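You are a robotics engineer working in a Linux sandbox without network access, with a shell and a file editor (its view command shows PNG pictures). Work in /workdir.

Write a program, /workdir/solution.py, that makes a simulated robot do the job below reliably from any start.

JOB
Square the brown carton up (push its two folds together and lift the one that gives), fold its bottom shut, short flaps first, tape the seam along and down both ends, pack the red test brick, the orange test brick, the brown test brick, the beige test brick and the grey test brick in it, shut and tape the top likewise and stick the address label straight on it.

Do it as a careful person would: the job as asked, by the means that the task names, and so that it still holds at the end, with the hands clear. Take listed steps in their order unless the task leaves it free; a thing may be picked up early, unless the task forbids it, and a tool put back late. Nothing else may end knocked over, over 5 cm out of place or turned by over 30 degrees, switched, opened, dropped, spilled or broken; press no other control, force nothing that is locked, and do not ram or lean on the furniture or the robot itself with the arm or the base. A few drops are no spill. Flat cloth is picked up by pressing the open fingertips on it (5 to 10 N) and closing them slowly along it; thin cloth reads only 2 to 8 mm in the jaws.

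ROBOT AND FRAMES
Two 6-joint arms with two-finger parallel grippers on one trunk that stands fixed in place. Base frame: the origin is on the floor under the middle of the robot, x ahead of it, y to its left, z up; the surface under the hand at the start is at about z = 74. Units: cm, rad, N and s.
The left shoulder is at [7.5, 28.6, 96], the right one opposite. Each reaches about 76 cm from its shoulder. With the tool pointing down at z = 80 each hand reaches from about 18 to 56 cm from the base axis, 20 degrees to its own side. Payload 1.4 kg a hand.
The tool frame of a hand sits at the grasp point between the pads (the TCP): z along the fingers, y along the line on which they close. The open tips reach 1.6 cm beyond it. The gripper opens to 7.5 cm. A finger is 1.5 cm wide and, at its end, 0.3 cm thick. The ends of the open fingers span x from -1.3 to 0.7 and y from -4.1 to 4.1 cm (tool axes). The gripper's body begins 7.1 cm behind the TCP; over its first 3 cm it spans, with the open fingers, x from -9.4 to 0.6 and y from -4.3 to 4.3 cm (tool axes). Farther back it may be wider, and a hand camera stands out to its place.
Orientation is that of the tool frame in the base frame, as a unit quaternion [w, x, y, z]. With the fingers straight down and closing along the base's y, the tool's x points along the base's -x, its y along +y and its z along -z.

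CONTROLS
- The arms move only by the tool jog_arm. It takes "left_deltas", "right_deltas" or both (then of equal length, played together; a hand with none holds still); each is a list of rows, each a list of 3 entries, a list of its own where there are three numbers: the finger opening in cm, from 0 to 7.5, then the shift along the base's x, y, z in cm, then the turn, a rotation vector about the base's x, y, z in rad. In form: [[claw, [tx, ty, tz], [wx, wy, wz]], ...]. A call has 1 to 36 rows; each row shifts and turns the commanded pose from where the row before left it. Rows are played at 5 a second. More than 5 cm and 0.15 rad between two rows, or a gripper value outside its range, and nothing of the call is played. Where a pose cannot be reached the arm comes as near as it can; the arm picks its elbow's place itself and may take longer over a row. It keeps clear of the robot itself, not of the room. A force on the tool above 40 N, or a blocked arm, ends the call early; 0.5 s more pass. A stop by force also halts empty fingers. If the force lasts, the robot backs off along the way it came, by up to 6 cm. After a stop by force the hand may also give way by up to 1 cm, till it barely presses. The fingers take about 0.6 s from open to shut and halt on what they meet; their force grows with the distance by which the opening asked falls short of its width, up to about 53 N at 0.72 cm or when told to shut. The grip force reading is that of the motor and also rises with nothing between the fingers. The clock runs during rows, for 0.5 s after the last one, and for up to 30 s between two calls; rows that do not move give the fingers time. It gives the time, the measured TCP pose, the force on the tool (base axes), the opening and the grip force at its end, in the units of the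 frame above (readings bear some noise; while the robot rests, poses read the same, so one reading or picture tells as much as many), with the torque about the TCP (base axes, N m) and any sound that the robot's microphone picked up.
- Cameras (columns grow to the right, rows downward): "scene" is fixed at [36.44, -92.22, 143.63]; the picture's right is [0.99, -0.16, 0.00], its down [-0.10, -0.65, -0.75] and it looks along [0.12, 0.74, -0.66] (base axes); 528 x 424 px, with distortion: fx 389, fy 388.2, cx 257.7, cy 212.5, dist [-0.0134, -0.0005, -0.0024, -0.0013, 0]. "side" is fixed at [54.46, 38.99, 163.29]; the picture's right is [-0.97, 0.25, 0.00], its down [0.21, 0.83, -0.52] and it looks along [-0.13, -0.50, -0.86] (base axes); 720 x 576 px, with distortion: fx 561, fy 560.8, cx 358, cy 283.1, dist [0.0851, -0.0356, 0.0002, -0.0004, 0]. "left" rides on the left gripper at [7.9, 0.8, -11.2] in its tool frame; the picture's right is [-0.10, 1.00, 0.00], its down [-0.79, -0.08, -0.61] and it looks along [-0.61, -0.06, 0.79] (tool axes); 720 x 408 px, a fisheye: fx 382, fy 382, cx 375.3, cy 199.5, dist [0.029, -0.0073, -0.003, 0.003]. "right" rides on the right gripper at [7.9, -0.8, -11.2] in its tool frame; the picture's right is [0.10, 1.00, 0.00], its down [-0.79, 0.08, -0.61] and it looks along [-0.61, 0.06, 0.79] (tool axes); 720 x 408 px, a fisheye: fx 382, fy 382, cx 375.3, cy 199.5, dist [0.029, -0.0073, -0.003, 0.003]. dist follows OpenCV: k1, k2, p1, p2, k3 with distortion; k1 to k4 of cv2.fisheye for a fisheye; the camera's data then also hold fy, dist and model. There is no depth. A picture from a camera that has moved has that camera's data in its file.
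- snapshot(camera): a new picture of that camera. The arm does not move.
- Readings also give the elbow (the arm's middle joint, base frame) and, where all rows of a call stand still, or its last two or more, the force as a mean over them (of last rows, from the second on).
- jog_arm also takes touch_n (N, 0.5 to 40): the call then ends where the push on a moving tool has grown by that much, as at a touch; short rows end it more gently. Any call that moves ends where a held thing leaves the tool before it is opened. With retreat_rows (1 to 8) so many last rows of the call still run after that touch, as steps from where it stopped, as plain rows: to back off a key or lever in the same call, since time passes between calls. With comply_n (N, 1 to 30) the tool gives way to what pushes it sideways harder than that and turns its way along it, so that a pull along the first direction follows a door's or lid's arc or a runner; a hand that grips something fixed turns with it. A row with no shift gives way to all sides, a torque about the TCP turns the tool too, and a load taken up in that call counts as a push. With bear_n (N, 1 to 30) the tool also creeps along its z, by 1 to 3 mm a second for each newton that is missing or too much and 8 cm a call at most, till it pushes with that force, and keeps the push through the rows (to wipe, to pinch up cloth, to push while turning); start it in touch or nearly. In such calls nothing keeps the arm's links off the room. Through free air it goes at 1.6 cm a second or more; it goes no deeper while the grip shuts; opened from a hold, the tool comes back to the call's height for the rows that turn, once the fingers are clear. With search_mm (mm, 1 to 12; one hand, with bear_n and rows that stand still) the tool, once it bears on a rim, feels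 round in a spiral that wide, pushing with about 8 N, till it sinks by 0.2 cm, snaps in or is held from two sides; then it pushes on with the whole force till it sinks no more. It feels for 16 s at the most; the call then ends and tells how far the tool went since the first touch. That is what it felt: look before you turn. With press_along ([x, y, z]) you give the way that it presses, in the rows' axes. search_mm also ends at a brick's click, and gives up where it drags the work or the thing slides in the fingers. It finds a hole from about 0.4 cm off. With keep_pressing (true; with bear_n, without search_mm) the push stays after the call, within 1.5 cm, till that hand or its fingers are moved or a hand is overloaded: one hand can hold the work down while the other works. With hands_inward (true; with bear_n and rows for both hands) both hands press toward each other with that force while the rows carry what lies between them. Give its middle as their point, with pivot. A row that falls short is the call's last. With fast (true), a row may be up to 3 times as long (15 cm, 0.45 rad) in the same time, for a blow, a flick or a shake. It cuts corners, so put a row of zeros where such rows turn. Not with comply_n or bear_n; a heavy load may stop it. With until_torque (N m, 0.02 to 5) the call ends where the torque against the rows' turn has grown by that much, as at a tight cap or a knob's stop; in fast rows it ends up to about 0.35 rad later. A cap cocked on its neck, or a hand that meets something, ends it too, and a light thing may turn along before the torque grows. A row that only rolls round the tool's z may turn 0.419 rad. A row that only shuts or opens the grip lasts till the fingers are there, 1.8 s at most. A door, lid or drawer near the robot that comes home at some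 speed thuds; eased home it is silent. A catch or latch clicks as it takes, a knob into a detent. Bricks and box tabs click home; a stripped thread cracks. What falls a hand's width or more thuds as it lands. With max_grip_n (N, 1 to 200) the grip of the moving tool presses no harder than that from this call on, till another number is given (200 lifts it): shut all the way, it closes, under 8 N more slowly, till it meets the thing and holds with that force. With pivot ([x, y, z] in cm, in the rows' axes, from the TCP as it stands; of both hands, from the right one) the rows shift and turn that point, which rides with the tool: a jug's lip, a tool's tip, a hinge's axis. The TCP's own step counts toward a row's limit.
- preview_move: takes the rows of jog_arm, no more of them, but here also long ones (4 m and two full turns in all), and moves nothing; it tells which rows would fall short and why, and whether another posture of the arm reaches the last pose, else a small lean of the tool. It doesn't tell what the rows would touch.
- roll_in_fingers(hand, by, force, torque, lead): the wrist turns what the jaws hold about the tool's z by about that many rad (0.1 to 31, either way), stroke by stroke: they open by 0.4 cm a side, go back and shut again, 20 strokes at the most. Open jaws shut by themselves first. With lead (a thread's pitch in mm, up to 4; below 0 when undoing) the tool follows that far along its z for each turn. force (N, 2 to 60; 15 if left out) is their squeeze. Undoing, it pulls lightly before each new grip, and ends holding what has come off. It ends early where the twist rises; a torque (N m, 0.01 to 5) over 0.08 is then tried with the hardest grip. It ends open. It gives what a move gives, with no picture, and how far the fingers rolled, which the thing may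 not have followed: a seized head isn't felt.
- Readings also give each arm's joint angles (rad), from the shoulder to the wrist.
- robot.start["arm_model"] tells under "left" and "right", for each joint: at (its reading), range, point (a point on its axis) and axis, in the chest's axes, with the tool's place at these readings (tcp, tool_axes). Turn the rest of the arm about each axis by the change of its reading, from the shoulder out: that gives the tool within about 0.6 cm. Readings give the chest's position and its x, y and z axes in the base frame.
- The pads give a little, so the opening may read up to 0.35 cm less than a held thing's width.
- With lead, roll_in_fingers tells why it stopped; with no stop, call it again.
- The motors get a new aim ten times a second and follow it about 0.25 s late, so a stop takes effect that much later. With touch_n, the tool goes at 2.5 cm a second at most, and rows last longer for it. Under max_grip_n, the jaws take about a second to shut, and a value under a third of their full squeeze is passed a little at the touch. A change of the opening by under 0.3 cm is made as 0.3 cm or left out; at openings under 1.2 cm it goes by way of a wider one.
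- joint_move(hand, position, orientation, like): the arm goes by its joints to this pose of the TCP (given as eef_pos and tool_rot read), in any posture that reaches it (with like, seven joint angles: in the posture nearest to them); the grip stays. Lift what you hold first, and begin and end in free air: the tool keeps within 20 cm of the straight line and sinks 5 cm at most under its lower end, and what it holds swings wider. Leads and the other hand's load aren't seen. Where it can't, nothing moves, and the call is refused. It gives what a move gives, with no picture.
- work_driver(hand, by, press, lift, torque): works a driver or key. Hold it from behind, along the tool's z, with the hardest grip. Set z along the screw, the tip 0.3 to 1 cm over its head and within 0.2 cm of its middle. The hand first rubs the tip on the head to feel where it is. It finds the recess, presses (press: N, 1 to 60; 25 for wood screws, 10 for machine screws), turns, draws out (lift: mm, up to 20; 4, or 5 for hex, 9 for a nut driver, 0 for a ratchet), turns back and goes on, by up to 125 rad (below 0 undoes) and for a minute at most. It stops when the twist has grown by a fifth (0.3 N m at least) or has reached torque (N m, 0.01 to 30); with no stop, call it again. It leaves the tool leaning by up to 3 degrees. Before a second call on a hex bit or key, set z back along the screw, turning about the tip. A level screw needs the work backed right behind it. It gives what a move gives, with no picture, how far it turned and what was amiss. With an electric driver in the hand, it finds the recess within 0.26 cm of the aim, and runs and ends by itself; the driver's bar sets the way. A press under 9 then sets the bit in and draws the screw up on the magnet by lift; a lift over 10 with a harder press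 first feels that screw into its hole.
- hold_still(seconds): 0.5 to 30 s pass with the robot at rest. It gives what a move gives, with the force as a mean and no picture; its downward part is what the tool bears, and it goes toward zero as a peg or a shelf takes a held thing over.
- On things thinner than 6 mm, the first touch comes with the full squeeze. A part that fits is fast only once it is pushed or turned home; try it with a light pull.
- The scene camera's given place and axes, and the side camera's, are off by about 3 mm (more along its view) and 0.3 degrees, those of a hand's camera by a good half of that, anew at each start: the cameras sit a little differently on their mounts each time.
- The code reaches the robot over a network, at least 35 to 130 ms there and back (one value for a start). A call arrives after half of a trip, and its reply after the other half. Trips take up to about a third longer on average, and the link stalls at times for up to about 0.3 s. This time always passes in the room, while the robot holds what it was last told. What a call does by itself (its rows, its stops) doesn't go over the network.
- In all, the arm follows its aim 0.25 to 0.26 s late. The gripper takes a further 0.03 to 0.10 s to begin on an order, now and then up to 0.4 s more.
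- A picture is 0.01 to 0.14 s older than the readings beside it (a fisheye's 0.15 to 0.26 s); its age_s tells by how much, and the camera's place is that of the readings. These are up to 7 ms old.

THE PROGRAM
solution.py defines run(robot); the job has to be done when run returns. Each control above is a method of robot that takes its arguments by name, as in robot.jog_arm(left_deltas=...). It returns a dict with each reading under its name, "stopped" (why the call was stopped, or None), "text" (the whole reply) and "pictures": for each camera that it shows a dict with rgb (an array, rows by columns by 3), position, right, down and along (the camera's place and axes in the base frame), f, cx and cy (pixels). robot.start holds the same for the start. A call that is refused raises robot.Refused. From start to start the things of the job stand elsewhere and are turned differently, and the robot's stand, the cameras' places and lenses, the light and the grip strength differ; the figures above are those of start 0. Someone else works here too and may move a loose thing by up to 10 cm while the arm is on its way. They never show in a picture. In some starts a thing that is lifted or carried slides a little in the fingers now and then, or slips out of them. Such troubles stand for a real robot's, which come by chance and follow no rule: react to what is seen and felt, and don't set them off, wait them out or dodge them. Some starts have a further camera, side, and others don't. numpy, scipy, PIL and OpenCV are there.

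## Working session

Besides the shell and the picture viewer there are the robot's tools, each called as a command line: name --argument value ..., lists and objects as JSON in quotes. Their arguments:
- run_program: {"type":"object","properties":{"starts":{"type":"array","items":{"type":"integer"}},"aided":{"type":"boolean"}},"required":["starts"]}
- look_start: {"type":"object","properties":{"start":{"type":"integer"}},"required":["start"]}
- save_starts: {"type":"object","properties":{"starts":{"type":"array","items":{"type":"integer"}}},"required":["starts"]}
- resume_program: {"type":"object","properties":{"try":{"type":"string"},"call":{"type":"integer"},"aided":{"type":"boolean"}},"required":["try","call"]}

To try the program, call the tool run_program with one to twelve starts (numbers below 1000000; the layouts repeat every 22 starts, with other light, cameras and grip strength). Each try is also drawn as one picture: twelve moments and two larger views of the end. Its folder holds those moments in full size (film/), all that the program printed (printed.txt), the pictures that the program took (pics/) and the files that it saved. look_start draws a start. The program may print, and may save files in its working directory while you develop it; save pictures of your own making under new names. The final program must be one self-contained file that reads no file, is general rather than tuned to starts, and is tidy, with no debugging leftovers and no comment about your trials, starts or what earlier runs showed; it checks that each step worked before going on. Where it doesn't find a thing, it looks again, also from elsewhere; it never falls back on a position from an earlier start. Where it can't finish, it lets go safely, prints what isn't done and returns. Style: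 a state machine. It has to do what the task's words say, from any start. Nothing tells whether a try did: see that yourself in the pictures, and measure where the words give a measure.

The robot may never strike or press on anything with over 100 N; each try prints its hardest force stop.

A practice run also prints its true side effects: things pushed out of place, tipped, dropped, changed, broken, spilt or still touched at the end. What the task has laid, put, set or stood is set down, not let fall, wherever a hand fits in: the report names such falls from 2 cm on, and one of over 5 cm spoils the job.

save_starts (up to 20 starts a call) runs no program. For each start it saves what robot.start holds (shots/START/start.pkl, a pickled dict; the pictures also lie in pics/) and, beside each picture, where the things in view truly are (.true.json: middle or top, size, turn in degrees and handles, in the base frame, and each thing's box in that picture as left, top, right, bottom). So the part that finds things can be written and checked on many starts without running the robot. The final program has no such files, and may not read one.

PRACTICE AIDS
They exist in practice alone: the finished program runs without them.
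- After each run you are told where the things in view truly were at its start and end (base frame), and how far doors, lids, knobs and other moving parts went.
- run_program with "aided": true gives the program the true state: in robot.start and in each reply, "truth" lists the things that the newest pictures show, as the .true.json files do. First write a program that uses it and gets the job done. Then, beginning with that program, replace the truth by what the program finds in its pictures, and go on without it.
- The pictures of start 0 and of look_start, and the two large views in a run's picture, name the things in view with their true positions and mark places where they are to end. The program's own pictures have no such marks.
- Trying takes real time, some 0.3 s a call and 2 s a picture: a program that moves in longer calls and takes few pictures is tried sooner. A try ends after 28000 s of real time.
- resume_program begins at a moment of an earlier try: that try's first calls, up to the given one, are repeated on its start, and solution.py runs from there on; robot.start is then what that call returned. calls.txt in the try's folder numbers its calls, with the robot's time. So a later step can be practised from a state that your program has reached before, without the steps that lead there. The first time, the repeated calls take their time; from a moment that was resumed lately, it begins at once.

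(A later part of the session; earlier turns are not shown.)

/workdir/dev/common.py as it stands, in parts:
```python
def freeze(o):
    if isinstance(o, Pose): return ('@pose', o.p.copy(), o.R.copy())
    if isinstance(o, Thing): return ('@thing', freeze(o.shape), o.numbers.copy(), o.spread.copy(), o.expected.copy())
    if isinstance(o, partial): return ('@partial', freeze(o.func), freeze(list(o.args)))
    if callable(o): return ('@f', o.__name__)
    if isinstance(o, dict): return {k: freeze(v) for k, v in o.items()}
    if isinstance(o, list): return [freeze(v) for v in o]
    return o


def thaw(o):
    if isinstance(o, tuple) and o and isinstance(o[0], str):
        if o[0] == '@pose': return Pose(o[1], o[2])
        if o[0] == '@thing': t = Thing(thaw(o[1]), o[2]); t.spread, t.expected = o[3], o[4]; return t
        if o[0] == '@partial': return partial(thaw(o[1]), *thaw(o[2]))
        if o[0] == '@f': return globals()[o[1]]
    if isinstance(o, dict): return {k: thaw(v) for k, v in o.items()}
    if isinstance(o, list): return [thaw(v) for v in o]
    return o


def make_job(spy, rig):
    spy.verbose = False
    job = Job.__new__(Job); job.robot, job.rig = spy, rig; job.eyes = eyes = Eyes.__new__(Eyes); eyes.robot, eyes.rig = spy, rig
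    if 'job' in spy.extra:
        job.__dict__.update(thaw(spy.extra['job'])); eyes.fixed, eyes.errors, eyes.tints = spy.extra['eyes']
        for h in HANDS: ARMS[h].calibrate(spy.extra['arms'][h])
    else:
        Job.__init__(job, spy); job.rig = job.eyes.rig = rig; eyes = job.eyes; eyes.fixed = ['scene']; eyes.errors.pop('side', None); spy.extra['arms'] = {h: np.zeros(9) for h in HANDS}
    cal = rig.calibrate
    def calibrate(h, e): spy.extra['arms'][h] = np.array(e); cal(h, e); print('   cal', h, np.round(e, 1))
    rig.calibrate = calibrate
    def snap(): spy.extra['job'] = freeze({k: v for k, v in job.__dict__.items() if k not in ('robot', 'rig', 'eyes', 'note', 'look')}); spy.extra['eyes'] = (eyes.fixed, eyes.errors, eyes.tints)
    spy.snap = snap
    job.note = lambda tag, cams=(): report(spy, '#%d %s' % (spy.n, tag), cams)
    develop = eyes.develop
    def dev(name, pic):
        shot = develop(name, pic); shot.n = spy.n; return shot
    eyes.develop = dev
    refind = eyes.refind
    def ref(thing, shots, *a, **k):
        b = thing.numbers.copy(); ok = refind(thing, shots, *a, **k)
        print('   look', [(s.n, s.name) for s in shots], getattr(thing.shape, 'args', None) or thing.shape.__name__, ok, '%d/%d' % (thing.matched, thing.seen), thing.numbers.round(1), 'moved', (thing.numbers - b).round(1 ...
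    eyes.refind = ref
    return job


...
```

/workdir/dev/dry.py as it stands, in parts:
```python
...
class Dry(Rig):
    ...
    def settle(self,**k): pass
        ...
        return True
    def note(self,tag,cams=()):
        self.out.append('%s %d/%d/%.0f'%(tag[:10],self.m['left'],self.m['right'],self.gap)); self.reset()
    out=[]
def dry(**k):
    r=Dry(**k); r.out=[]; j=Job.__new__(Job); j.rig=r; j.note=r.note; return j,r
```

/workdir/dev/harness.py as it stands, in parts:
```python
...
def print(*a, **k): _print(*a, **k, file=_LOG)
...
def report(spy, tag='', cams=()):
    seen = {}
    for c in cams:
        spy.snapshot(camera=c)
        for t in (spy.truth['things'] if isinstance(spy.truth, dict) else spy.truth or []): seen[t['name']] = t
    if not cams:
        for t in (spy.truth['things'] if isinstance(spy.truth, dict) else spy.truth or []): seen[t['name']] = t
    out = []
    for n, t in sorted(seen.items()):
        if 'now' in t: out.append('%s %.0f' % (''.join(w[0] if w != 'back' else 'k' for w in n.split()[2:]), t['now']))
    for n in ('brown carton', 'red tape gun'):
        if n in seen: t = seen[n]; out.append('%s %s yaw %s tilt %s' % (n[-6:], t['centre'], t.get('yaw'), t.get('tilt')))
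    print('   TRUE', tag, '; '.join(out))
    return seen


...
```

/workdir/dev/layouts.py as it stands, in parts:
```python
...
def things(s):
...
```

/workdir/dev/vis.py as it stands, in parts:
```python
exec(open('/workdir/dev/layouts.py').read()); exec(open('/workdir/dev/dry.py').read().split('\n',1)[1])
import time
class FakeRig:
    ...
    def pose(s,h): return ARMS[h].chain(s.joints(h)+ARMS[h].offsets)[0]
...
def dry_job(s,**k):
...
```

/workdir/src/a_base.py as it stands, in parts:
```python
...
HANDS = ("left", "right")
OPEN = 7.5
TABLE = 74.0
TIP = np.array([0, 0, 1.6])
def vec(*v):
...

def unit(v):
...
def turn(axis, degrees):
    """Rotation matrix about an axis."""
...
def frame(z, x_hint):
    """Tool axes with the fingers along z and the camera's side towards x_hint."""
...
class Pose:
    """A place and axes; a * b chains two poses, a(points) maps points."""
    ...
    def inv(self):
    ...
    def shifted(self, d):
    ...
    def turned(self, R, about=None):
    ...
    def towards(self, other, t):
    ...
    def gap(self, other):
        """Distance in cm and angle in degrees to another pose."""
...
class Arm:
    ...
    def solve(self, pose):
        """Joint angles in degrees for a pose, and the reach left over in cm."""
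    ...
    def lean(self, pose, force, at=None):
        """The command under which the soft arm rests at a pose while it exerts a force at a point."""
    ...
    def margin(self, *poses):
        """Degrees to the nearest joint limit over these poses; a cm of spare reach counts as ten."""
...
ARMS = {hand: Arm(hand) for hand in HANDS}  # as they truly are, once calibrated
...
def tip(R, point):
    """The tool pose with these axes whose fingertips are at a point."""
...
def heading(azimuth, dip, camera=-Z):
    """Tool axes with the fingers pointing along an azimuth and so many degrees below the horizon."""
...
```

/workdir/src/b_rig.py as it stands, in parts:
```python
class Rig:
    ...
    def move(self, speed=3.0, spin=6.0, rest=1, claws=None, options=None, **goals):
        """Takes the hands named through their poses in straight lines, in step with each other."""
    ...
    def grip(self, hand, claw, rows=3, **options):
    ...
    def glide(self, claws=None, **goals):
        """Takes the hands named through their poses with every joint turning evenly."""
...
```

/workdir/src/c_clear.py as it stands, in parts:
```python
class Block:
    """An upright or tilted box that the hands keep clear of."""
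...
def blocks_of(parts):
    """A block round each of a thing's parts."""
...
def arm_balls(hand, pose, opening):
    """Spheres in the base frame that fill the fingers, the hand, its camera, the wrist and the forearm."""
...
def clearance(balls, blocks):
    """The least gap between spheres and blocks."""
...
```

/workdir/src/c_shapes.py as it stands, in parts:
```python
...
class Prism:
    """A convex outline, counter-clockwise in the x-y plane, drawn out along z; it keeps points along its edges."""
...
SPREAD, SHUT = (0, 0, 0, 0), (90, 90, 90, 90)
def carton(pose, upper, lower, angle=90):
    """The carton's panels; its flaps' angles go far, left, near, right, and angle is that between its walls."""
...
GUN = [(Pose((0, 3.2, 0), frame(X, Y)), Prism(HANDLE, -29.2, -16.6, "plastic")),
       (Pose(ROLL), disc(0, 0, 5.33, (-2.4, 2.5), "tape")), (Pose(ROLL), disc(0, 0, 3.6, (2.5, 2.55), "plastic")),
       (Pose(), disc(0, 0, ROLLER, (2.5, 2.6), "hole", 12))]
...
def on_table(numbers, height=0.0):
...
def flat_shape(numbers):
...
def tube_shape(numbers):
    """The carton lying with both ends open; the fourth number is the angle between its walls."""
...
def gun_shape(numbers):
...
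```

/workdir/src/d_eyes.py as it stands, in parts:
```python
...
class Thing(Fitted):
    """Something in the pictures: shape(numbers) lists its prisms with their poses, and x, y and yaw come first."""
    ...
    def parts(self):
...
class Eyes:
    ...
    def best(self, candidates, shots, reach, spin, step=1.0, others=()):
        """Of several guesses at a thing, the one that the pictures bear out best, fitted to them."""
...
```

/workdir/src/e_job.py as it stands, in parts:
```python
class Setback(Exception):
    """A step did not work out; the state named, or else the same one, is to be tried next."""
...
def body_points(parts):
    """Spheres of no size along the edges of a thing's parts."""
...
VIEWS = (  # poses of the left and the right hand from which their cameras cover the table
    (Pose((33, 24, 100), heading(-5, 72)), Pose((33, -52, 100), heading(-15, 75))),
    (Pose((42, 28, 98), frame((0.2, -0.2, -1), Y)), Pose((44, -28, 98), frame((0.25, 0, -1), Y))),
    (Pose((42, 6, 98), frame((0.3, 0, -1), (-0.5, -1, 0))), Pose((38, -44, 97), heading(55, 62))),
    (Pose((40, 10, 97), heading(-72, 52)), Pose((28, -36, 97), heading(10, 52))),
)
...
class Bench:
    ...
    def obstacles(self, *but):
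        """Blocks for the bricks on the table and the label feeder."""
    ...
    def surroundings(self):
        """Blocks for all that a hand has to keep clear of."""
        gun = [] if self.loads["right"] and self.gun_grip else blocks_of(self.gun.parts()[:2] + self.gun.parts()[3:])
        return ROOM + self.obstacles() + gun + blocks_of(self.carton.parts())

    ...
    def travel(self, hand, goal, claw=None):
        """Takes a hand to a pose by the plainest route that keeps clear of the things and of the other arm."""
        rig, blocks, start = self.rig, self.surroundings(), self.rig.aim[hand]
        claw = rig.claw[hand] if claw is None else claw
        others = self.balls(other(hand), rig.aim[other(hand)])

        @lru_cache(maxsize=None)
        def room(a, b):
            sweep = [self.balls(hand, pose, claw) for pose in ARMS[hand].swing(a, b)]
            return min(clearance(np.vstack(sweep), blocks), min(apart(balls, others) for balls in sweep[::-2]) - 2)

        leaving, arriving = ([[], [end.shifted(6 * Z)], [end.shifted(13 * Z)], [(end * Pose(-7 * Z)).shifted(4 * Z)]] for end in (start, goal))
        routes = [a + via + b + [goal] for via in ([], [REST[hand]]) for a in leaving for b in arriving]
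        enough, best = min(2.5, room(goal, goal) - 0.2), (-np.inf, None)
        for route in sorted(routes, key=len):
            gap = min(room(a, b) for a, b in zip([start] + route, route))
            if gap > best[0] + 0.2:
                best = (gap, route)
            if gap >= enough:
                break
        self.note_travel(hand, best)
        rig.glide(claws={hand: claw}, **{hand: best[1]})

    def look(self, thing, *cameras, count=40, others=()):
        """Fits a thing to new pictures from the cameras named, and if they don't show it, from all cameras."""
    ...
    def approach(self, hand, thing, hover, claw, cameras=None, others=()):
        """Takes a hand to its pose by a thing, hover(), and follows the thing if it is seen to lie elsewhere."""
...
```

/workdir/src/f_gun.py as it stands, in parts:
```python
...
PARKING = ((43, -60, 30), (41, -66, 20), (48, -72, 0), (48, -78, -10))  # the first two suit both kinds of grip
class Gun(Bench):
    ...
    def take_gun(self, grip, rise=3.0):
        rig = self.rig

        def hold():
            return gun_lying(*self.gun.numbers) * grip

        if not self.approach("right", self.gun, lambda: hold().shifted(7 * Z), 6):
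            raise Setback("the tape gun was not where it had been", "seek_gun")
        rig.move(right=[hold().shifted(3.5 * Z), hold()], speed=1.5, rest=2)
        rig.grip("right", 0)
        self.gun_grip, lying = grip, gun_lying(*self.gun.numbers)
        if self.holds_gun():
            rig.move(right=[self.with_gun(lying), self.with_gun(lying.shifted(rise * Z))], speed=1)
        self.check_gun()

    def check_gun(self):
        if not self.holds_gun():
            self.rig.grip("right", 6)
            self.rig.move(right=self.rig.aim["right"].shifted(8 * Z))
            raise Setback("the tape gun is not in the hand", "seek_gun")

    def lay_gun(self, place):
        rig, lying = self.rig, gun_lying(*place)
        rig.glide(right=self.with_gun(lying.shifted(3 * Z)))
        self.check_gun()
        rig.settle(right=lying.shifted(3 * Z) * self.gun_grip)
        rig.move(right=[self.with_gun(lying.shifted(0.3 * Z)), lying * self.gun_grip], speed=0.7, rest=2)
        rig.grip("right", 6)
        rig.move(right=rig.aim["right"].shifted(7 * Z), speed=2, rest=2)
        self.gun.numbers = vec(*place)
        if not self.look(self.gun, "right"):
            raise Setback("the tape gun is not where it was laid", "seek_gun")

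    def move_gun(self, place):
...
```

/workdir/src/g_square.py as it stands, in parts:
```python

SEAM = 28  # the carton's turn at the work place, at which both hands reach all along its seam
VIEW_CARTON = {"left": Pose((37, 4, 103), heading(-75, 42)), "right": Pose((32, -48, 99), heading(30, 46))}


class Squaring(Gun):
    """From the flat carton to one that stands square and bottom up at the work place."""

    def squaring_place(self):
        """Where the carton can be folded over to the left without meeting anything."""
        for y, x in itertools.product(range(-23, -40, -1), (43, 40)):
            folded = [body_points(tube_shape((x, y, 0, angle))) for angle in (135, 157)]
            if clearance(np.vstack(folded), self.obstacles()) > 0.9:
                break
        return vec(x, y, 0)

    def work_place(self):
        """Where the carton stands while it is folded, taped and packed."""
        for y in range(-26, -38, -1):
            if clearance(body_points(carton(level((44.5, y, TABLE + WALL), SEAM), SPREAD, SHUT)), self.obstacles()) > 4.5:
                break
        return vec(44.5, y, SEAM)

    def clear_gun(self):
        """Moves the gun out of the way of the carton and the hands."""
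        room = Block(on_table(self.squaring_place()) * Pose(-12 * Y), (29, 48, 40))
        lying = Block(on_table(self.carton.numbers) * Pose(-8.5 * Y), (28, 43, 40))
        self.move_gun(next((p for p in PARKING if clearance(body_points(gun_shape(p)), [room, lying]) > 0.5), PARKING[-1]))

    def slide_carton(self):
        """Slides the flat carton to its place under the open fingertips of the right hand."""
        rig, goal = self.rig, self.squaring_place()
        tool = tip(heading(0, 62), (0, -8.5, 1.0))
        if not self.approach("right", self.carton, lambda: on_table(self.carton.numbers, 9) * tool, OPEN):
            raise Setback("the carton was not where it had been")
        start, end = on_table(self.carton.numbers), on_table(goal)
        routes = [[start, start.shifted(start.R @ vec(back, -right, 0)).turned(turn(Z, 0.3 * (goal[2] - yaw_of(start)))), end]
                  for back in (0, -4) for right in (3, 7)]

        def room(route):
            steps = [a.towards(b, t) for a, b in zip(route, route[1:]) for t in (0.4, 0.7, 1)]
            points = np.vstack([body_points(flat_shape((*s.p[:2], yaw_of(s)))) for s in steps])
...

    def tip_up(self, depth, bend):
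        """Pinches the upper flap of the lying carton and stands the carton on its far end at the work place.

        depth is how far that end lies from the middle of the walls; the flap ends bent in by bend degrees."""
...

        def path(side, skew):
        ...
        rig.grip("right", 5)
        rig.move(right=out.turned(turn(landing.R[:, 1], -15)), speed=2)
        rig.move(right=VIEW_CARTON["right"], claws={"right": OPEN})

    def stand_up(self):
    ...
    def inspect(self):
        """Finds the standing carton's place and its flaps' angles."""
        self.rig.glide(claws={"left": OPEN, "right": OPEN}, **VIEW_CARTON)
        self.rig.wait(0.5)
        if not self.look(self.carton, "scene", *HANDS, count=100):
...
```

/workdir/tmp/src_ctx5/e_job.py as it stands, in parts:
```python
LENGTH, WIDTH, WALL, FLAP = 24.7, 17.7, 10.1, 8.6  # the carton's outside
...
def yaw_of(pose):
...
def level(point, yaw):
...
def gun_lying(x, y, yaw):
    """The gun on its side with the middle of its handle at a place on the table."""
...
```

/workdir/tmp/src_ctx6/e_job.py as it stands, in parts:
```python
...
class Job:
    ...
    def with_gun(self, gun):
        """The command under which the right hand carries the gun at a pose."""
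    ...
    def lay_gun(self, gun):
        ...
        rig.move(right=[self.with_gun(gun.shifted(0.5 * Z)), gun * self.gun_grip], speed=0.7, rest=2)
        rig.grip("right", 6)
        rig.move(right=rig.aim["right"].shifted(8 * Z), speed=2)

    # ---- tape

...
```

```bash
cd /workdir; python3 - <<'E'
p='src/g_square.py'; s=open(p).read()
a=s.index('SEAM = 28'); b=s.index('    def tip_up(')
s=s[:a]+'''SEAM = 28  # the carton's turn at the work place, at which both hands reach all along its seam
VIEW_CARTON = {"left": Pose((37, 4, 105), heading(-75, 42)), "right": Pose((30, -50, 103), heading(30, 46))}
FOLD_LIMIT = 135


def at_left_fold(place, gap=0.0, height=0.0, push=0.0, down=0.0, tilt=27):
    """The command that sets the closed left fingertips on the table by the flat carton's left fold."""
    R = turn(X, -tilt) @ turn(Y, -15) @ frame(-Z, -X)
    return ARMS["left"].lean(place * tip(R, (0, 12.3 + gap, height)), place.R @ vec(0, -push, -down))


def at_right_fold(place, claw, angle, push=0.0, down=0.0, gap=0.0, rise=0.0):
    """The command that holds the right fold at an angle: against the closed fingers, or between the open ones."""
    R = turn(X, 14 if claw else -3) @ turn(Y, -15) @ frame(-Z, -X)
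    point = vec(0, -12.2 - gap - (0 if claw else 0.4), rise - 0.6) + 17 * (turn(X, -angle) @ -Y)
    return ARMS["right"].lean(place * tip(R, point + claw / 2 * R[:, 1]), place.R @ vec(0, push, -down), place(point))


class Squaring(Gun):
    """From the flat carton to one that stands square and bottom up at the work place."""

    def squaring_room(self, numbers):
        """Above 0 where the carton can be squared up, and 1 or more where there is room and reach to spare."""
        place = on_table(numbers)
        folded = body_points(tube_shape((*numbers[:3], FOLD_LIMIT)))
        hand = arm_balls("left", at_left_fold(place, gap=1.5), 0)
        room = clearance(np.vstack([folded, hand]), self.obstacles())
        reach = min(ARMS["left"].margin(at_left_fold(place, 1, push=21, down=12)),
                    ARMS["right"].margin(*(at_right_fold(place, *state) for state in ((0, 10, 21), (OPEN, 90), (OPEN, FOLD_LIMIT)))))
        return min((room - 1.5) / 2.5, (reach - 2) / 8, (place((0, 12, 0))[0] - 35) / 2.5)

    def squaring_place(self):
        """The nearest good place for squaring the carton up, at the turn that it has."""
        x, y, yaw = self.carton.numbers[:3]
        if self.squaring_room((x, y, yaw)) > 0.3:
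            return vec(x, y, yaw)
        return max((vec(a, b, yaw) for a in range(38, 52, 2) for b in range(-38, -12, 2)),
                   key=lambda p: min(self.squaring_room(p), 1) - 0.01 * math.hypot(p[0] - x, p[1] - y))

    def work_place(self):
        """Where the carton stands while it is folded, taped and packed."""
        for y in range(-26, -38, -1):
            if clearance(body_points(carton(level((44.5, y, TABLE + WALL), SEAM), SPREAD, SHUT)), self.obstacles()) > 4.5:
                break
        return vec(44.5, y, SEAM)

    def clear_gun(self):
        """Moves the gun out of the way of the carton and the hands."""
        room = Block(on_table(self.squaring_place()) * Pose(-11 * Y), (29, 46, 40))
        lying = Block(on_table(self.carton.numbers) * Pose(-8.5 * Y), (28, 43, 40))
        self.move_gun(next((p for p in PARKING if clearance(body_points(gun_shape(p)), [room, lying]) > 0.5), PARKING[-1]))

    def slide_carton(self):
        """Slides the flat carton under the open fingertips of the right hand to where it can be squared up."""
        rig, arm, goal = self.rig, ARMS["right"], self.squaring_place()
        if np.allclose(goal, self.carton.numbers[:3]):
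            return
        tool = tip(heading(0, 62), (0, -8.5, 1.0))
        if not self.approach("right", self.carton, lambda: on_table(self.carton.numbers, 9) * tool, OPEN):
            raise Setback("the carton was not where it had been", "seek_carton")
        start, end = on_table(self.carton.numbers), on_table(goal)
        routes = [[start, start.shifted(start.R @ vec(back, -right, 0)), end] for back, right in ((0, 0.5), (0, 3), (0, 7), (-4, 3))]

        def room(route):
            steps = [a.towards(b, t) for a, b in zip(route, route[1:]) for t in (0.4, 0.7, 1)]
            points = np.vstack([body_points(flat_shape((*s.p[:2], yaw_of(s)))) for s in steps])
            return min(clearance(points, self.obstacles() + blocks_of(self.gun.parts())), 1.5)

        route = max(routes, key=room)
        self.note("route %.1f to %s" % (room(route), goal))
        rig.move(right=[(start * tool).shifted(2 * Z), arm.lean(start * tool, -7 * Z)], speed=1.2, rest=2)
        rig.move(right=[arm.lean(b * tool, 4 * unit(b.p - a.p) - 7 * Z) for a, b in zip(route, route[1:])], speed=1.2, rest=3)
        rig.move(right=[rig.pose("right").shifted(-0.5 * Z), (end * tool).shifted(12 * Z)], speed=2, rest=2)
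        self.carton.numbers[:3] = goal
        if not self.look(self.carton, "right", "scene"):
            raise Setback("the carton was not seen after sliding it", "seek_carton")
        if self.squaring_room(self.carton.numbers) < min(0, self.squaring_room(goal) - 0.7):
            raise Setback("the carton did not slide to its place")

    def square(self):
        """Pushes the two folds together, lifts the right one and folds the tube past square so that it stays open."""
        rig, tilt = self.rig, (27, 22, 32)[self.tries % 3]
        self.carton = tube = Thing(tube_shape, np.r_[self.carton.numbers, 2][:4], (40,))
        for _ in range(3):
            place, opened = on_table(tube.numbers), tube.numbers[3]
            ready = {"left": at_left_fold(place, 3 + opened / 20, 9), "right": at_right_fold(place, OPEN, opened, gap=2, rise=8)}
            for hand in HANDS:
                self.travel(hand, ready[hand], OPEN)
            rig.settle(**ready)
            if not self.look(tube, *HANDS, count=60):
                raise Setback("the carton was not where it had been", "seek_carton")
            if place.gap(on_table(tube.numbers))[0] < 2:
                break
        if self.squaring_room(tube.numbers) < -0.5 and opened < 25 and self.tries == 0:
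            raise Setback("the carton has been moved", "slide_carton")
        place, opened = on_table(tube.numbers), tube.numbers[3]

        def press(claw, *steps, speed=0.8):
            """Each step is the fold's angle and the forces, inward and downward, on it."""
            if not rig.move(left=[at_left_fold(place, 0.8, 0, push, 7 + push / 4, tilt) for _, push, _ in steps],
                            right=[at_right_fold(place.shifted(1.1 * place.R[:, 1]), claw, *step) for step in steps], speed=speed, rest=2):
                raise Setback("the hands were stopped at the folds")
            self.note("th %d" % steps[-1][0])
            return (rig.pose("left")(TIP) - rig.pose("right")(TIP)) @ place.R[:, 1]

        rig.move(left=[at_left_fold(place, 1, 3, tilt=tilt), at_left_fold(place, 0.6, down=3, tilt=tilt)], claws={"left": 0}, speed=1.2)
        if opened < 25:
            rig.move(right=[at_right_fold(place, 0, opened, gap=1.5, rise=rise) for rise in (3, 0.2)], claws={"right": 0}, speed=1.2)
            flat = press(0, (opened, 0, 0), (opened, 6, 0))
            closer = flat - press(0, (opened + 7, 6, 0), (opened + 10, 21.5, 0), (opened + 16, 19, 0), (34, 10, 0), (42, 6, 0))
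            self.note("closer %.1f" % closer)
            if opened < 8 and not 2.8 < closer < 7:
                press(0, (2, 5, 0), (2, 0, 0))
                raise Setback("the carton did not open")
            press(0, (52, 5, 0), (64, 4, 0), (64, 0, 0), (45, 0, 0), (30, 0, 0), speed=1.5)
            rig.move(right=[at_right_fold(place, 0, 30, gap=2), at_right_fold(place, OPEN, 30, gap=2, rise=7)], speed=2)
            opened = 34
        rig.grip("right", OPEN)
        rig.move(right=at_right_fold(place, OPEN, opened - 4, gap=1), speed=1.5)
        press(OPEN, *(s for s in ((35, 3, 0), (45, 5, 0), (60, 5, 0), (70, 5, 2), (80, 4, 6), (90, 4, 10)) if s[0] > min(opened - 4, 85)))
        place = place.shifted(1.1 * place.R[:, 1])
        rig.move(left=[at_left_fold(place, 3, 1, tilt=tilt + 8), at_left_fold(place, 13, 12), VIEW_CARTON["left"].shifted(10 * Y - 6 * Z)], claws={"left": OPEN})
        rig.move(right=[at_right_fold(place, OPEN, a, 2, down) for a, down in ((105, 10), (120, 9), (FOLD_LIMIT, 8))], speed=1, rest=4)
        self.note("over")
        rig.move(right=[at_right_fold(place, OPEN, a) for a in (125, 110, 95, 80)] + [at_right_fold(place, OPEN, 80, gap=2, rise=7)], speed=1.5, rest=4)
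        tube.numbers[3] = tube.expected[3] = 85
        if not self.look(tube, "left", "scene", count=60):
            raise Setback("the carton does not stay square", "seek_carton")
        self.note("rest %s" % tube.numbers)
        if tube.numbers[3] < 78:
            raise Setback("the carton does not stay square")

'''+s[b:]
s=s.replace('''        rig.move(right=out.turned(turn(landing.R[:, 1], -15)), speed=2)
        rig.move(right=VIEW_CARTON["right"], claws={"right": OPEN})
''','''        rig.move(right=out.turned(turn(landing.R[:, 1], -15)).shifted(2 * Z), speed=2)
''')
s=s.replace('''        self.rig.glide(claws={"left": OPEN, "right": OPEN}, **VIEW_CARTON)
''','''        for hand in reversed(HANDS):
            self.travel(hand, VIEW_CARTON[hand], OPEN)
''')
open(p,'w').write(s)
p='src/f_gun.py'; s=open(p).read()
s=s.replace('''        self.gun_grip, lying = grip, gun_lying(*self.gun.numbers)
''','''        self.gun_grip, lying = grip, gun_lying(*self.gun.numbers)
        self.loads["right"] = [(grip.inv() * pose, prism) for pose, prism in GUN]
''')
s=s.replace('''            self.rig.grip("right", 6)
            self.rig.move(right=self.rig.aim["right"].shifted(8 * Z))
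''','''            self.rig.grip("right", 6)
            self.gun_grip, self.loads["right"] = None, []
            self.rig.move(right=self.rig.aim["right"].shifted(8 * Z))
''')
s=s.replace('''        rig.glide(right=self.with_gun(lying.shifted(3 * Z)))
''','''        self.travel("right", self.with_gun(lying.shifted(3 * Z)))
''')
s=s.replace('''        rig.grip("right", 6)
        rig.move(right=rig.aim["right"].shifted(7 * Z), speed=2, rest=2)
''','''        rig.grip("right", 6)
        self.gun_grip, self.loads["right"] = None, []
        rig.move(right=rig.aim["right"].shifted(7 * Z), speed=2, rest=2)
''')
open(p,'w').write(s)
p='src/e_job.py'; s=open(p).read()
s=s.replace('[] if self.loads["right"] and self.gun_grip else','[] if self.gun_grip else').replace("self.note_travel(hand, best)",'self.note("travel %s %.1f via %d" % (hand, best[0], len(best[1]) - 1), quiet=best[0] >= 1.5)')
open(p,'w').write(s)
p='dev/harness.py'; s=open(p).read()
s=s.replace("job.note = lambda tag, cams=(): report(spy, '#%d %s' % (spy.n, tag), cams)","job.note = lambda tag, cams=(), quiet=False: quiet or report(spy, '#%d %s' % (spy.n, tag), cams)")
s=s.replace('''        if 'now' in t: out.append(''','''        if 'now' in t and abs(t['now']) > 2.5 and n.split()[2:] not in (['back', 'wall'], ['right', 'wall']): out.append(''')
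s=s.replace("        job.__dict__.update(thaw(spy.extra['job']))","        job.loads = {h: [] for h in HANDS}; job.gun_grip = None; job.__dict__.update(thaw(spy.extra['job']))")
s=s.replace("    if isinstance(o, Thing): return","    if isinstance(o, Prism): return ('@prism', dict(o.__dict__))\n    if isinstance(o, tuple): return tuple(freeze(v) for v in o)\n    if isinstance(o, Thing): return")
s=s.replace("        if o[0] == '@f':","        if o[0] == '@prism': p = Prism.__new__(Prism); p.__dict__.update(o[1]); return p\n        if o[0] == '@f':")
s=s.replace("    if isinstance(o, dict): return {k: thaw(v)","    if isinstance(o, tuple): return tuple(thaw(v) for v in o)\n    if isinstance(o, dict): return {k: thaw(v)")
open(p,'w').write(s)
p='dev/dry.py'; s=open(p).read()
s=s.replace("    def note(self,tag,cams=()):\n","    def note(self,tag,cams=(),quiet=False):\n        if quiet: return\n").replace("tag[:10]","tag[:22]").replace("j.note=r.note;","j.note=r.note; j.loads={h:[] for h in HANDS}; j.gun_grip=None;")
open(p,'w').write(s)
E
cat > tmp/t10.py <<'E'
exec(open('/workdir/dev/vis.py').read())
for s in range(22):
    t0=time.time(); j,r=dry_job(s,left=VIEWS[-1][0],right=VIEWS[-1][1]); n=j.note; j.note=lambda t,c=(),quiet=False: n(t,quiet=quiet) if not t.startswith(('th','closer','rest','route','pinched','insp')) else None
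    r.width=lambda h:1; c0=j.carton.numbers.copy()
    P=j.squaring_place(); room=j.squaring_room(P); j.clear_gun(); j.note('gun'); j.slide_carton()
    r.pose=lambda h,r=r: r.aim[h]
    try: j.square()
    except Setback as e: j.carton.numbers[3]=30; j.square()
    j.stand_up()
    print(s,c0.round(),P[:2],'%.1f'%room,j.work_place()[1],j.gun.numbers[:2],'|'.join(r.out),'%.0fs'%(time.time()-t0))
E
python3 tmp/t10.py
```

```text
0 [ 47. -28.  29.] [ 40. -30.] -0.3 -26.0 [ 48. -72.] gun 99/-60/38|over 24/-50/11|way 1 0 99/-10/32|stood 99/-2/28 3s
1 [52. -6.  0.] [ 46. -16.] 1.0 -26.0 [ 43. -60.] gun 99/24/38|over 45/26/16|way -1 -15 99/18/21|stood 99/13/11 3s
2 [ 40. -18.   3.] [ 40. -24.] 1.2 -26.0 [ 41. -66.] gun 99/22/38|over 45/21/15|way -1 -30 99/16/27|stood 99/3/16 3s
3 [ 51. -19.   5.] [ 50. -28.] 1.1 -26.0 [ 48. -72.] gun 99/43/39|over 18/-31/15|way -1 -30 99/-11/33|stood 99/0/21 3s
4 [ 47. -12.   0.] [ 46. -20.] 1.4 -26.0 [ 43. -60.] gun 99/24/38|over 45/23/16|way -1 -15 99/16/25|stood 99/14/15 3s
5 [ 52. -26.   0.] [ 38. -36.] 1.1 -32.0 [ 48. -78.] gun 99/11/39|over 27/4/14|way -1 -45 99/7/38|stood 99/2/23|travel right 0.7 via 1 99/18/23 4s
6 [ 52. -23.  -2.] [ 46. -30.] 1.3 -26.0 [ 48. -72.] gun 99/24/38|over 15/8/15|way -1 -30 99/8/34|stood 99/9/19 3s
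7 [ 50. -11.   6.] [ 48. -20.] 1.1 -26.0 [ 41. -66.] gun 99/22/38|over 45/10/16|way -1 -30 99/8/25|stood 99/9/12 3s
8 [ 47. -12.   0.] [ 46. -20.] 1.3 -26.0 [ 43. -60.] gun 99/24/38|over 45/23/16|way -1 -15 99/16/25|stood 99/14/15 3s
9 [ 50. -13.  -2.] [ 50. -24.] 1.4 -26.0 [ 41. -66.] gun 99/22/38|over 21/12/16|way -1 -15 99/8/29|stood 99/10/18 3s
10 [ 52. -12.   0.] [ 50. -22.] 1.0 -26.0 [ 41. -66.] gun 99/22/38|over 39/12/16|way -1 -15 99/8/27|stood 99/10/16 3s
11 [ 47. -17.  10.] [ 47.4 -17.1] 0.3 -26.0 [ 43. -60.] gun 99/4/38|over 45/6/15|way -1 -30 99/7/23|stood 99/9/11 1s
12 [ 39. -24.   2.] [ 38. -30.] 1.0 -26.0 [ 48. -72.] gun 99/36/39|over 45/15/15|way -1 -30 99/12/33|stood 99/2/22 3s
13 [ 51. -16.  -2.] [ 50. -26.] 1.1 -26.0 [ 41. -66.] gun 99/-6/38|over 10/7/16|way -1 -30 99/5/31|stood 99/7/14 3s
14 [ 48. -13.  14.] [ 48. -20.] 1.0 -26.0 [ 41. -66.] gun 99/22/38|over 45/-17/15|way -1 -30 99/-2/25|stood 99/2/16 2s
15 [ 37. -17.   5.] [ 40. -26.] 1.3 -26.0 [ 41. -66.] gun 99/22/39|over 45/16/15|way -1 -30 99/13/29|stood 99/3/17 2s
16 [ 45. -23.  13.] [ 42. -32.] 1.1 -26.0 [ 48. -72.] gun 99/43/39|over 45/-25/14|way 1 0 99/-1/35|stood 99/0/28 3s
17 [ 48. -14.  19.] [ 48. -20.] 1.2 -26.0 [ 41. -66.] gun 99/24/38|over 45/-38/14|way -1 -45 99/-12/25|stood 99/-2/14|travel right 0.5 via 1 99/28/16 3s
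18 [ 47. -14.  -4.] [ 46. -22.] 1.0 -26.0 [ 41. -66.] gun 99/22/38|over 45/24/16|way -1 -15 99/17/27|stood 99/14/15 2s
19 [ 52. -23.  -5.] [ 44. -30.] 1.2 -26.0 [ 48. -72.] gun 99/-6/38|over 21/16/16|way -1 -30 99/12/34|stood 99/10/17 2s
20 [39. -8. 22.] [ 42. -16.] 1.0 -26.0 [ 43. -60.] gun 99/24/38|over 36/6/14|way -1 -45 99/7/20|stood 99/3/10|travel right 0.5 via 1 99/28/16 3s
21 [44. -9. 16.] [ 44. -14.] 1.2 -26.0 [ 43. -60.] gun 99/24/38|over 44/13/15|way -1 -30 99/10/19|stood 99/11/10 2s
```

```bash
cd /workdir; cat > tmp/t12.py <<'E'
exec(open('/workdir/dev/vis.py').read())
for n in ((40,-30,29),(50,-28,5),(42,-32,13),(48,-20,19),(48,-20,14)):
    p=on_table(n)
    for st in (dict(claw=OPEN,angle=2,gap=2,rise=8),dict(claw=0,angle=2,gap=1.5),dict(claw=0,angle=12,push=21),dict(claw=0,angle=30,gap=2),dict(claw=OPEN,angle=30,gap=2,rise=7),dict(claw=OPEN,angle=80,gap=2,rise=7),dict(claw=OPEN,angle=135,down=8)):
        q,sp=ARMS['right'].solve(at_right_fold(p,**st)); print(n,st,q.round(),round(sp,1))
E
python3 tmp/t12.py | cut -c1-150
```

```text
(40, -30, 29) {'claw': 7.5, 'angle': 2, 'gap': 2, 'rise': 8} [-30.  77.  14.  93.  70. -58.] -5.0
(40, -30, 29) {'claw': 0, 'angle': 2, 'gap': 1.5} [-29.  86.  14.  70.  79. -57.] -0.2
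(40, -30, 29) {'claw': 0, 'angle': 12, 'push': 21} [-23.  73.  41.  87.  67. -51.] 1.4
(40, -30, 29) {'claw': 0, 'angle': 30, 'gap': 2} [-28.  74.  20.  76.  79. -56.] 0.1
(40, -30, 29) {'claw': 7.5, 'angle': 30, 'gap': 2, 'rise': 7} [-29.  70.  14. 100.  70. -56.] -5.0
(40, -30, 29) {'claw': 7.5, 'angle': 80, 'gap': 2, 'rise': 7} [-21.  52.  24. 104.  70. -48.] 0.2
(40, -30, 29) {'claw': 7.5, 'angle': 135, 'down': 8} [ -2.  19. 109.  49.  71. -28.] 17.0
(50, -28, 5) {'claw': 7.5, 'angle': 2, 'gap': 2, 'rise': 8} [-33.  77.  14.  86.  70. -35.] -2.6
(50, -28, 5) {'claw': 0, 'angle': 2, 'gap': 1.5} [-31.  73.  39.  54.  84. -36.] 1.2
(50, -28, 5) {'claw': 0, 'angle': 12, 'push': 21} [-23.  68.  48.  71.  66. -29.] 2.3
(50, -28, 5) {'claw': 0, 'angle': 30, 'gap': 2} [-30.  65.  37.  64.  84. -34.] 1.0
(50, -28, 5) {'claw': 7.5, 'angle': 30, 'gap': 2, 'rise': 7} [-31.  69.  14.  93.  70. -33.] -3.2
(50, -28, 5) {'claw': 7.5, 'angle': 80, 'gap': 2, 'rise': 7} [-20.  58.  14.  99.  71. -21.] -1.0
(50, -28, 5) {'claw': 7.5, 'angle': 135, 'down': 8} [ 1. 38. 83. 49. 76. -0.] 9.2
(42, -32, 13) {'claw': 7.5, 'angle': 2, 'gap': 2, 'rise': 8} [-38.  77.  14.  91.  70. -49.] -2.2
(42, -32, 13) {'claw': 0, 'angle': 2, 'gap': 1.5} [-37.  69.  48.  51.  81. -49.] 2.3
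(42, -32, 13) {'claw': 0, 'angle': 12, 'push': 21} [-30.  64.  59.  74.  66. -42.] 4.0
(42, -32, 13) {'claw': 0, 'angle': 30, 'gap': 2} [-35.  59.  49.  60.  81. -48.] 2.4
(42, -32, 13) {'claw': 7.5, 'angle': 30, 'gap': 2, 'rise': 7} [-36.  69.  14.  98.  70. -48.] -2.5
(42, -32, 13) {'claw': 7.5, 'angle': 80, 'gap': 2, 'rise': 7} [-26.  43.  41.  92.  70. -37.] 1.5
(42, -32, 13) {'claw': 7.5, 'angle': 135, 'down': 8} [ -5.  22. 106.  45.  73. -15.] 15.9
(48, -20, 19) {'claw': 7.5, 'angle': 2, 'gap': 2, 'rise': 8} [-22.  77.  14.  87.  70. -38.] -3.4
(48, -20, 19) {'claw': 0, 'angle': 2, 'gap': 1.5} [-20.  77.  31.  58.  83. -38.] 0.6
(48, -20, 19) {'claw': 0, 'angle': 12, 'push': 21} [-12.  71.  43.  75.  66. -32.] 1.7
(48, -20, 19) {'claw': 0, 'angle': 30, 'gap': 2} [-18.  69.  29.  68.  83. -37.] 0.5
(48, -20, 19) {'claw': 7.5, 'angle': 30, 'gap': 2, 'rise': 7} [-20.  70.  14.  93.  70. -36.] -3.9
(48, -20, 19) {'claw': 7.5, 'angle': 80, 'gap': 2, 'rise': 7} [ -9.  59.  14. 100.  71. -25.] -1.2
(48, -20, 19) {'claw': 7.5, 'angle': 135, 'down': 8} [12. 36. 86. 49. 75. -3.] 9.9
(48, -20, 14) {'claw': 7.5, 'angle': 2, 'gap': 2, 'rise': 8} [-23.  76.  14.  86.  70. -35.] -1.1
(48, -20, 14) {'claw': 0, 'angle': 2, 'gap': 1.5} [-22.  67.  51.  48.  84. -35.] 2.7
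(48, -20, 14) {'claw': 0, 'angle': 12, 'push': 21} [-13.  63.  59.  66.  66. -28.] 3.9
(48, -20, 14) {'claw': 0, 'angle': 30, 'gap': 2} [-20.  59.  49.  58.  84. -34.] 2.5
(48, -20, 14) {'claw': 7.5, 'angle': 30, 'gap': 2, 'rise': 7} [-21.  69.  14.  93.  70. -33.] -1.8
(48, -20, 14) {'claw': 7.5, 'angle': 80, 'gap': 2, 'rise': 7} [ -9.  53.  24.  95.  71. -20.] 0.2
(48, -20, 14) {'claw': 7.5, 'angle': 135, 'down': 8} [12. 36. 87. 48. 76.  2.] 10.2
```

```bash
cd /workdir; sed -i 's/R = turn(X, 14 if claw else -3) @ turn(Y, -15)/R = turn(X, 14 if claw else -3) @ turn(Y, -27)/; s/for state in ((0, 10, 21), (OPEN, 90), (OPEN, FOLD_LIMIT))/for state in ((0, 10, 21), (OPEN, 30, 0, 0, 2, 6), (OPEN, 80, 0, 0, 2, 6))/' src/g_square.py; sed -i 's/at_right_fold(place, OPEN, opened, gap=2, rise=8)/at_right_fold(place, OPEN, opened, gap=2, rise=7)/; s/at_right_fold(place, OPEN, 30, gap=2, rise=7)/at_right_fold(place, OPEN, 30, gap=2, rise=6)/; s/at_right_fold(place, OPEN, 80, gap=2, rise=7)/at_right_fold(place, OPEN, 80, gap=2, rise=6)/' src/g_square.py; python3 tmp/t10.py | cut -c1-170
```

```text
0 [ 47. -28.  29.] [ 40. -26.] -0.8 -26.0 [ 48. -72.] gun 99/-60/38|over 30/2/12|way 1 0 99/15/29|stood 99/9/28 3s
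1 [52. -6.  0.] [ 46. -16.] 1.0 -26.0 [ 43. -60.] gun 99/24/38|over 45/26/16|way -1 -15 99/39/21|stood 99/13/12 3s
2 [ 40. -18.   3.] [ 40. -24.] 1.2 -26.0 [ 41. -66.] gun 99/22/38|over 45/24/16|way -1 -30 99/34/27|stood 99/3/20 3s
3 [ 51. -19.   5.] [ 50. -28.] 1.1 -26.0 [ 48. -72.] gun 99/43/39|over 18/15/15|way -1 -30 99/24/33|stood 99/10/22 3s
4 [ 47. -12.   0.] [ 46. -20.] 1.4 -26.0 [ 43. -60.] gun 99/24/38|over 45/27/16|way -1 -15 99/37/24|stood 99/14/16 2s
5 [ 52. -26.   0.] [ 38. -36.] 1.1 -32.0 [ 48. -78.] gun 99/11/39|over 27/23/14|way -1 -45 99/24/38|stood 99/2/24|travel right 0.7 via 1 99/18/23 3s
6 [ 52. -23.  -2.] [ 46. -30.] 1.3 -26.0 [ 48. -72.] gun 99/24/38|over 15/32/15|way -1 -30 99/30/33|stood 99/11/19 2s
7 [ 50. -11.   6.] [ 48. -20.] 1.1 -26.0 [ 41. -66.] gun 99/22/38|over 45/23/16|way -1 -30 99/32/25|stood 99/12/13 2s
8 [ 47. -12.   0.] [ 46. -20.] 1.3 -26.0 [ 43. -60.] gun 99/24/38|over 45/27/16|way -1 -15 99/37/24|stood 99/14/16 2s
9 [ 50. -13.  -2.] [ 50. -24.] 1.4 -26.0 [ 41. -66.] gun 99/22/38|over 21/24/15|way -1 -15 99/33/29|stood 99/14/20 2s
10 [ 52. -12.   0.] [ 50. -22.] 1.0 -26.0 [ 41. -66.] gun 99/22/38|over 39/24/15|way -1 -15 99/33/27|stood 99/14/19 2s
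11 [ 47. -17.  10.] [ 47.4 -17.1] 0.3 -26.0 [ 43. -60.] gun 99/4/38|over 45/25/16|way -1 -30 99/32/22|stood 99/12/12 1s
12 [ 39. -24.   2.] [ 38. -30.] 1.0 -26.0 [ 48. -72.] gun 99/36/39|over 45/32/15|way -1 -30 99/29/33|stood 99/2/22 3s
13 [ 51. -16.  -2.] [ 50. -26.] 1.1 -26.0 [ 41. -66.] gun 99/-6/38|over 10/28/15|way -1 -30 99/31/31|stood 99/13/14 3s
14 [ 48. -13.  14.] [ 48. -20.] 1.0 -26.0 [ 41. -66.] gun 99/22/38|over 45/24/15|way -1 -30 99/26/25|stood 99/12/19 3s
15 [ 37. -17.   5.] [ 40. -26.] 1.3 -26.0 [ 41. -66.] gun 99/22/39|over 45/24/15|way -1 -30 99/31/29|stood 99/3/21 3s
16 [ 45. -23.  13.] [ 42. -32.] 1.1 -26.0 [ 48. -72.] gun 99/43/39|over 45/10/13|way 1 0 99/19/35|stood 99/0/28 3s
17 [ 48. -14.  19.] [ 46. -22.] 1.5 -26.0 [ 41. -66.] gun 99/24/38|over 45/14/14|way -1 -45 99/22/27|stood 99/10/17|travel right 0.5 via 1 99/28/16 3s
18 [ 47. -14.  -4.] [ 46. -22.] 1.0 -26.0 [ 41. -66.] gun 99/22/38|over 45/24/16|way -1 -15 99/38/26|stood 99/14/15 3s
19 [ 52. -23.  -5.] [ 44. -30.] 1.2 -26.0 [ 48. -72.] gun 99/-6/38|over 21/36/16|way -1 -30 99/33/33|stood 99/4/17 3s
20 [39. -8. 22.] [ 42. -16.] 1.0 -26.0 [ 43. -60.] gun 99/24/38|over 36/26/14|way -1 -45 99/29/20|stood 99/3/13|travel right 0.5 via 1 99/28/16 4s
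21 [44. -9. 16.] [ 44. -14.] 1.2 -26.0 [ 43. -60.] gun 99/24/38|over 44/26/15|way -1 -30 99/33/19|stood 99/11/14 3s
```

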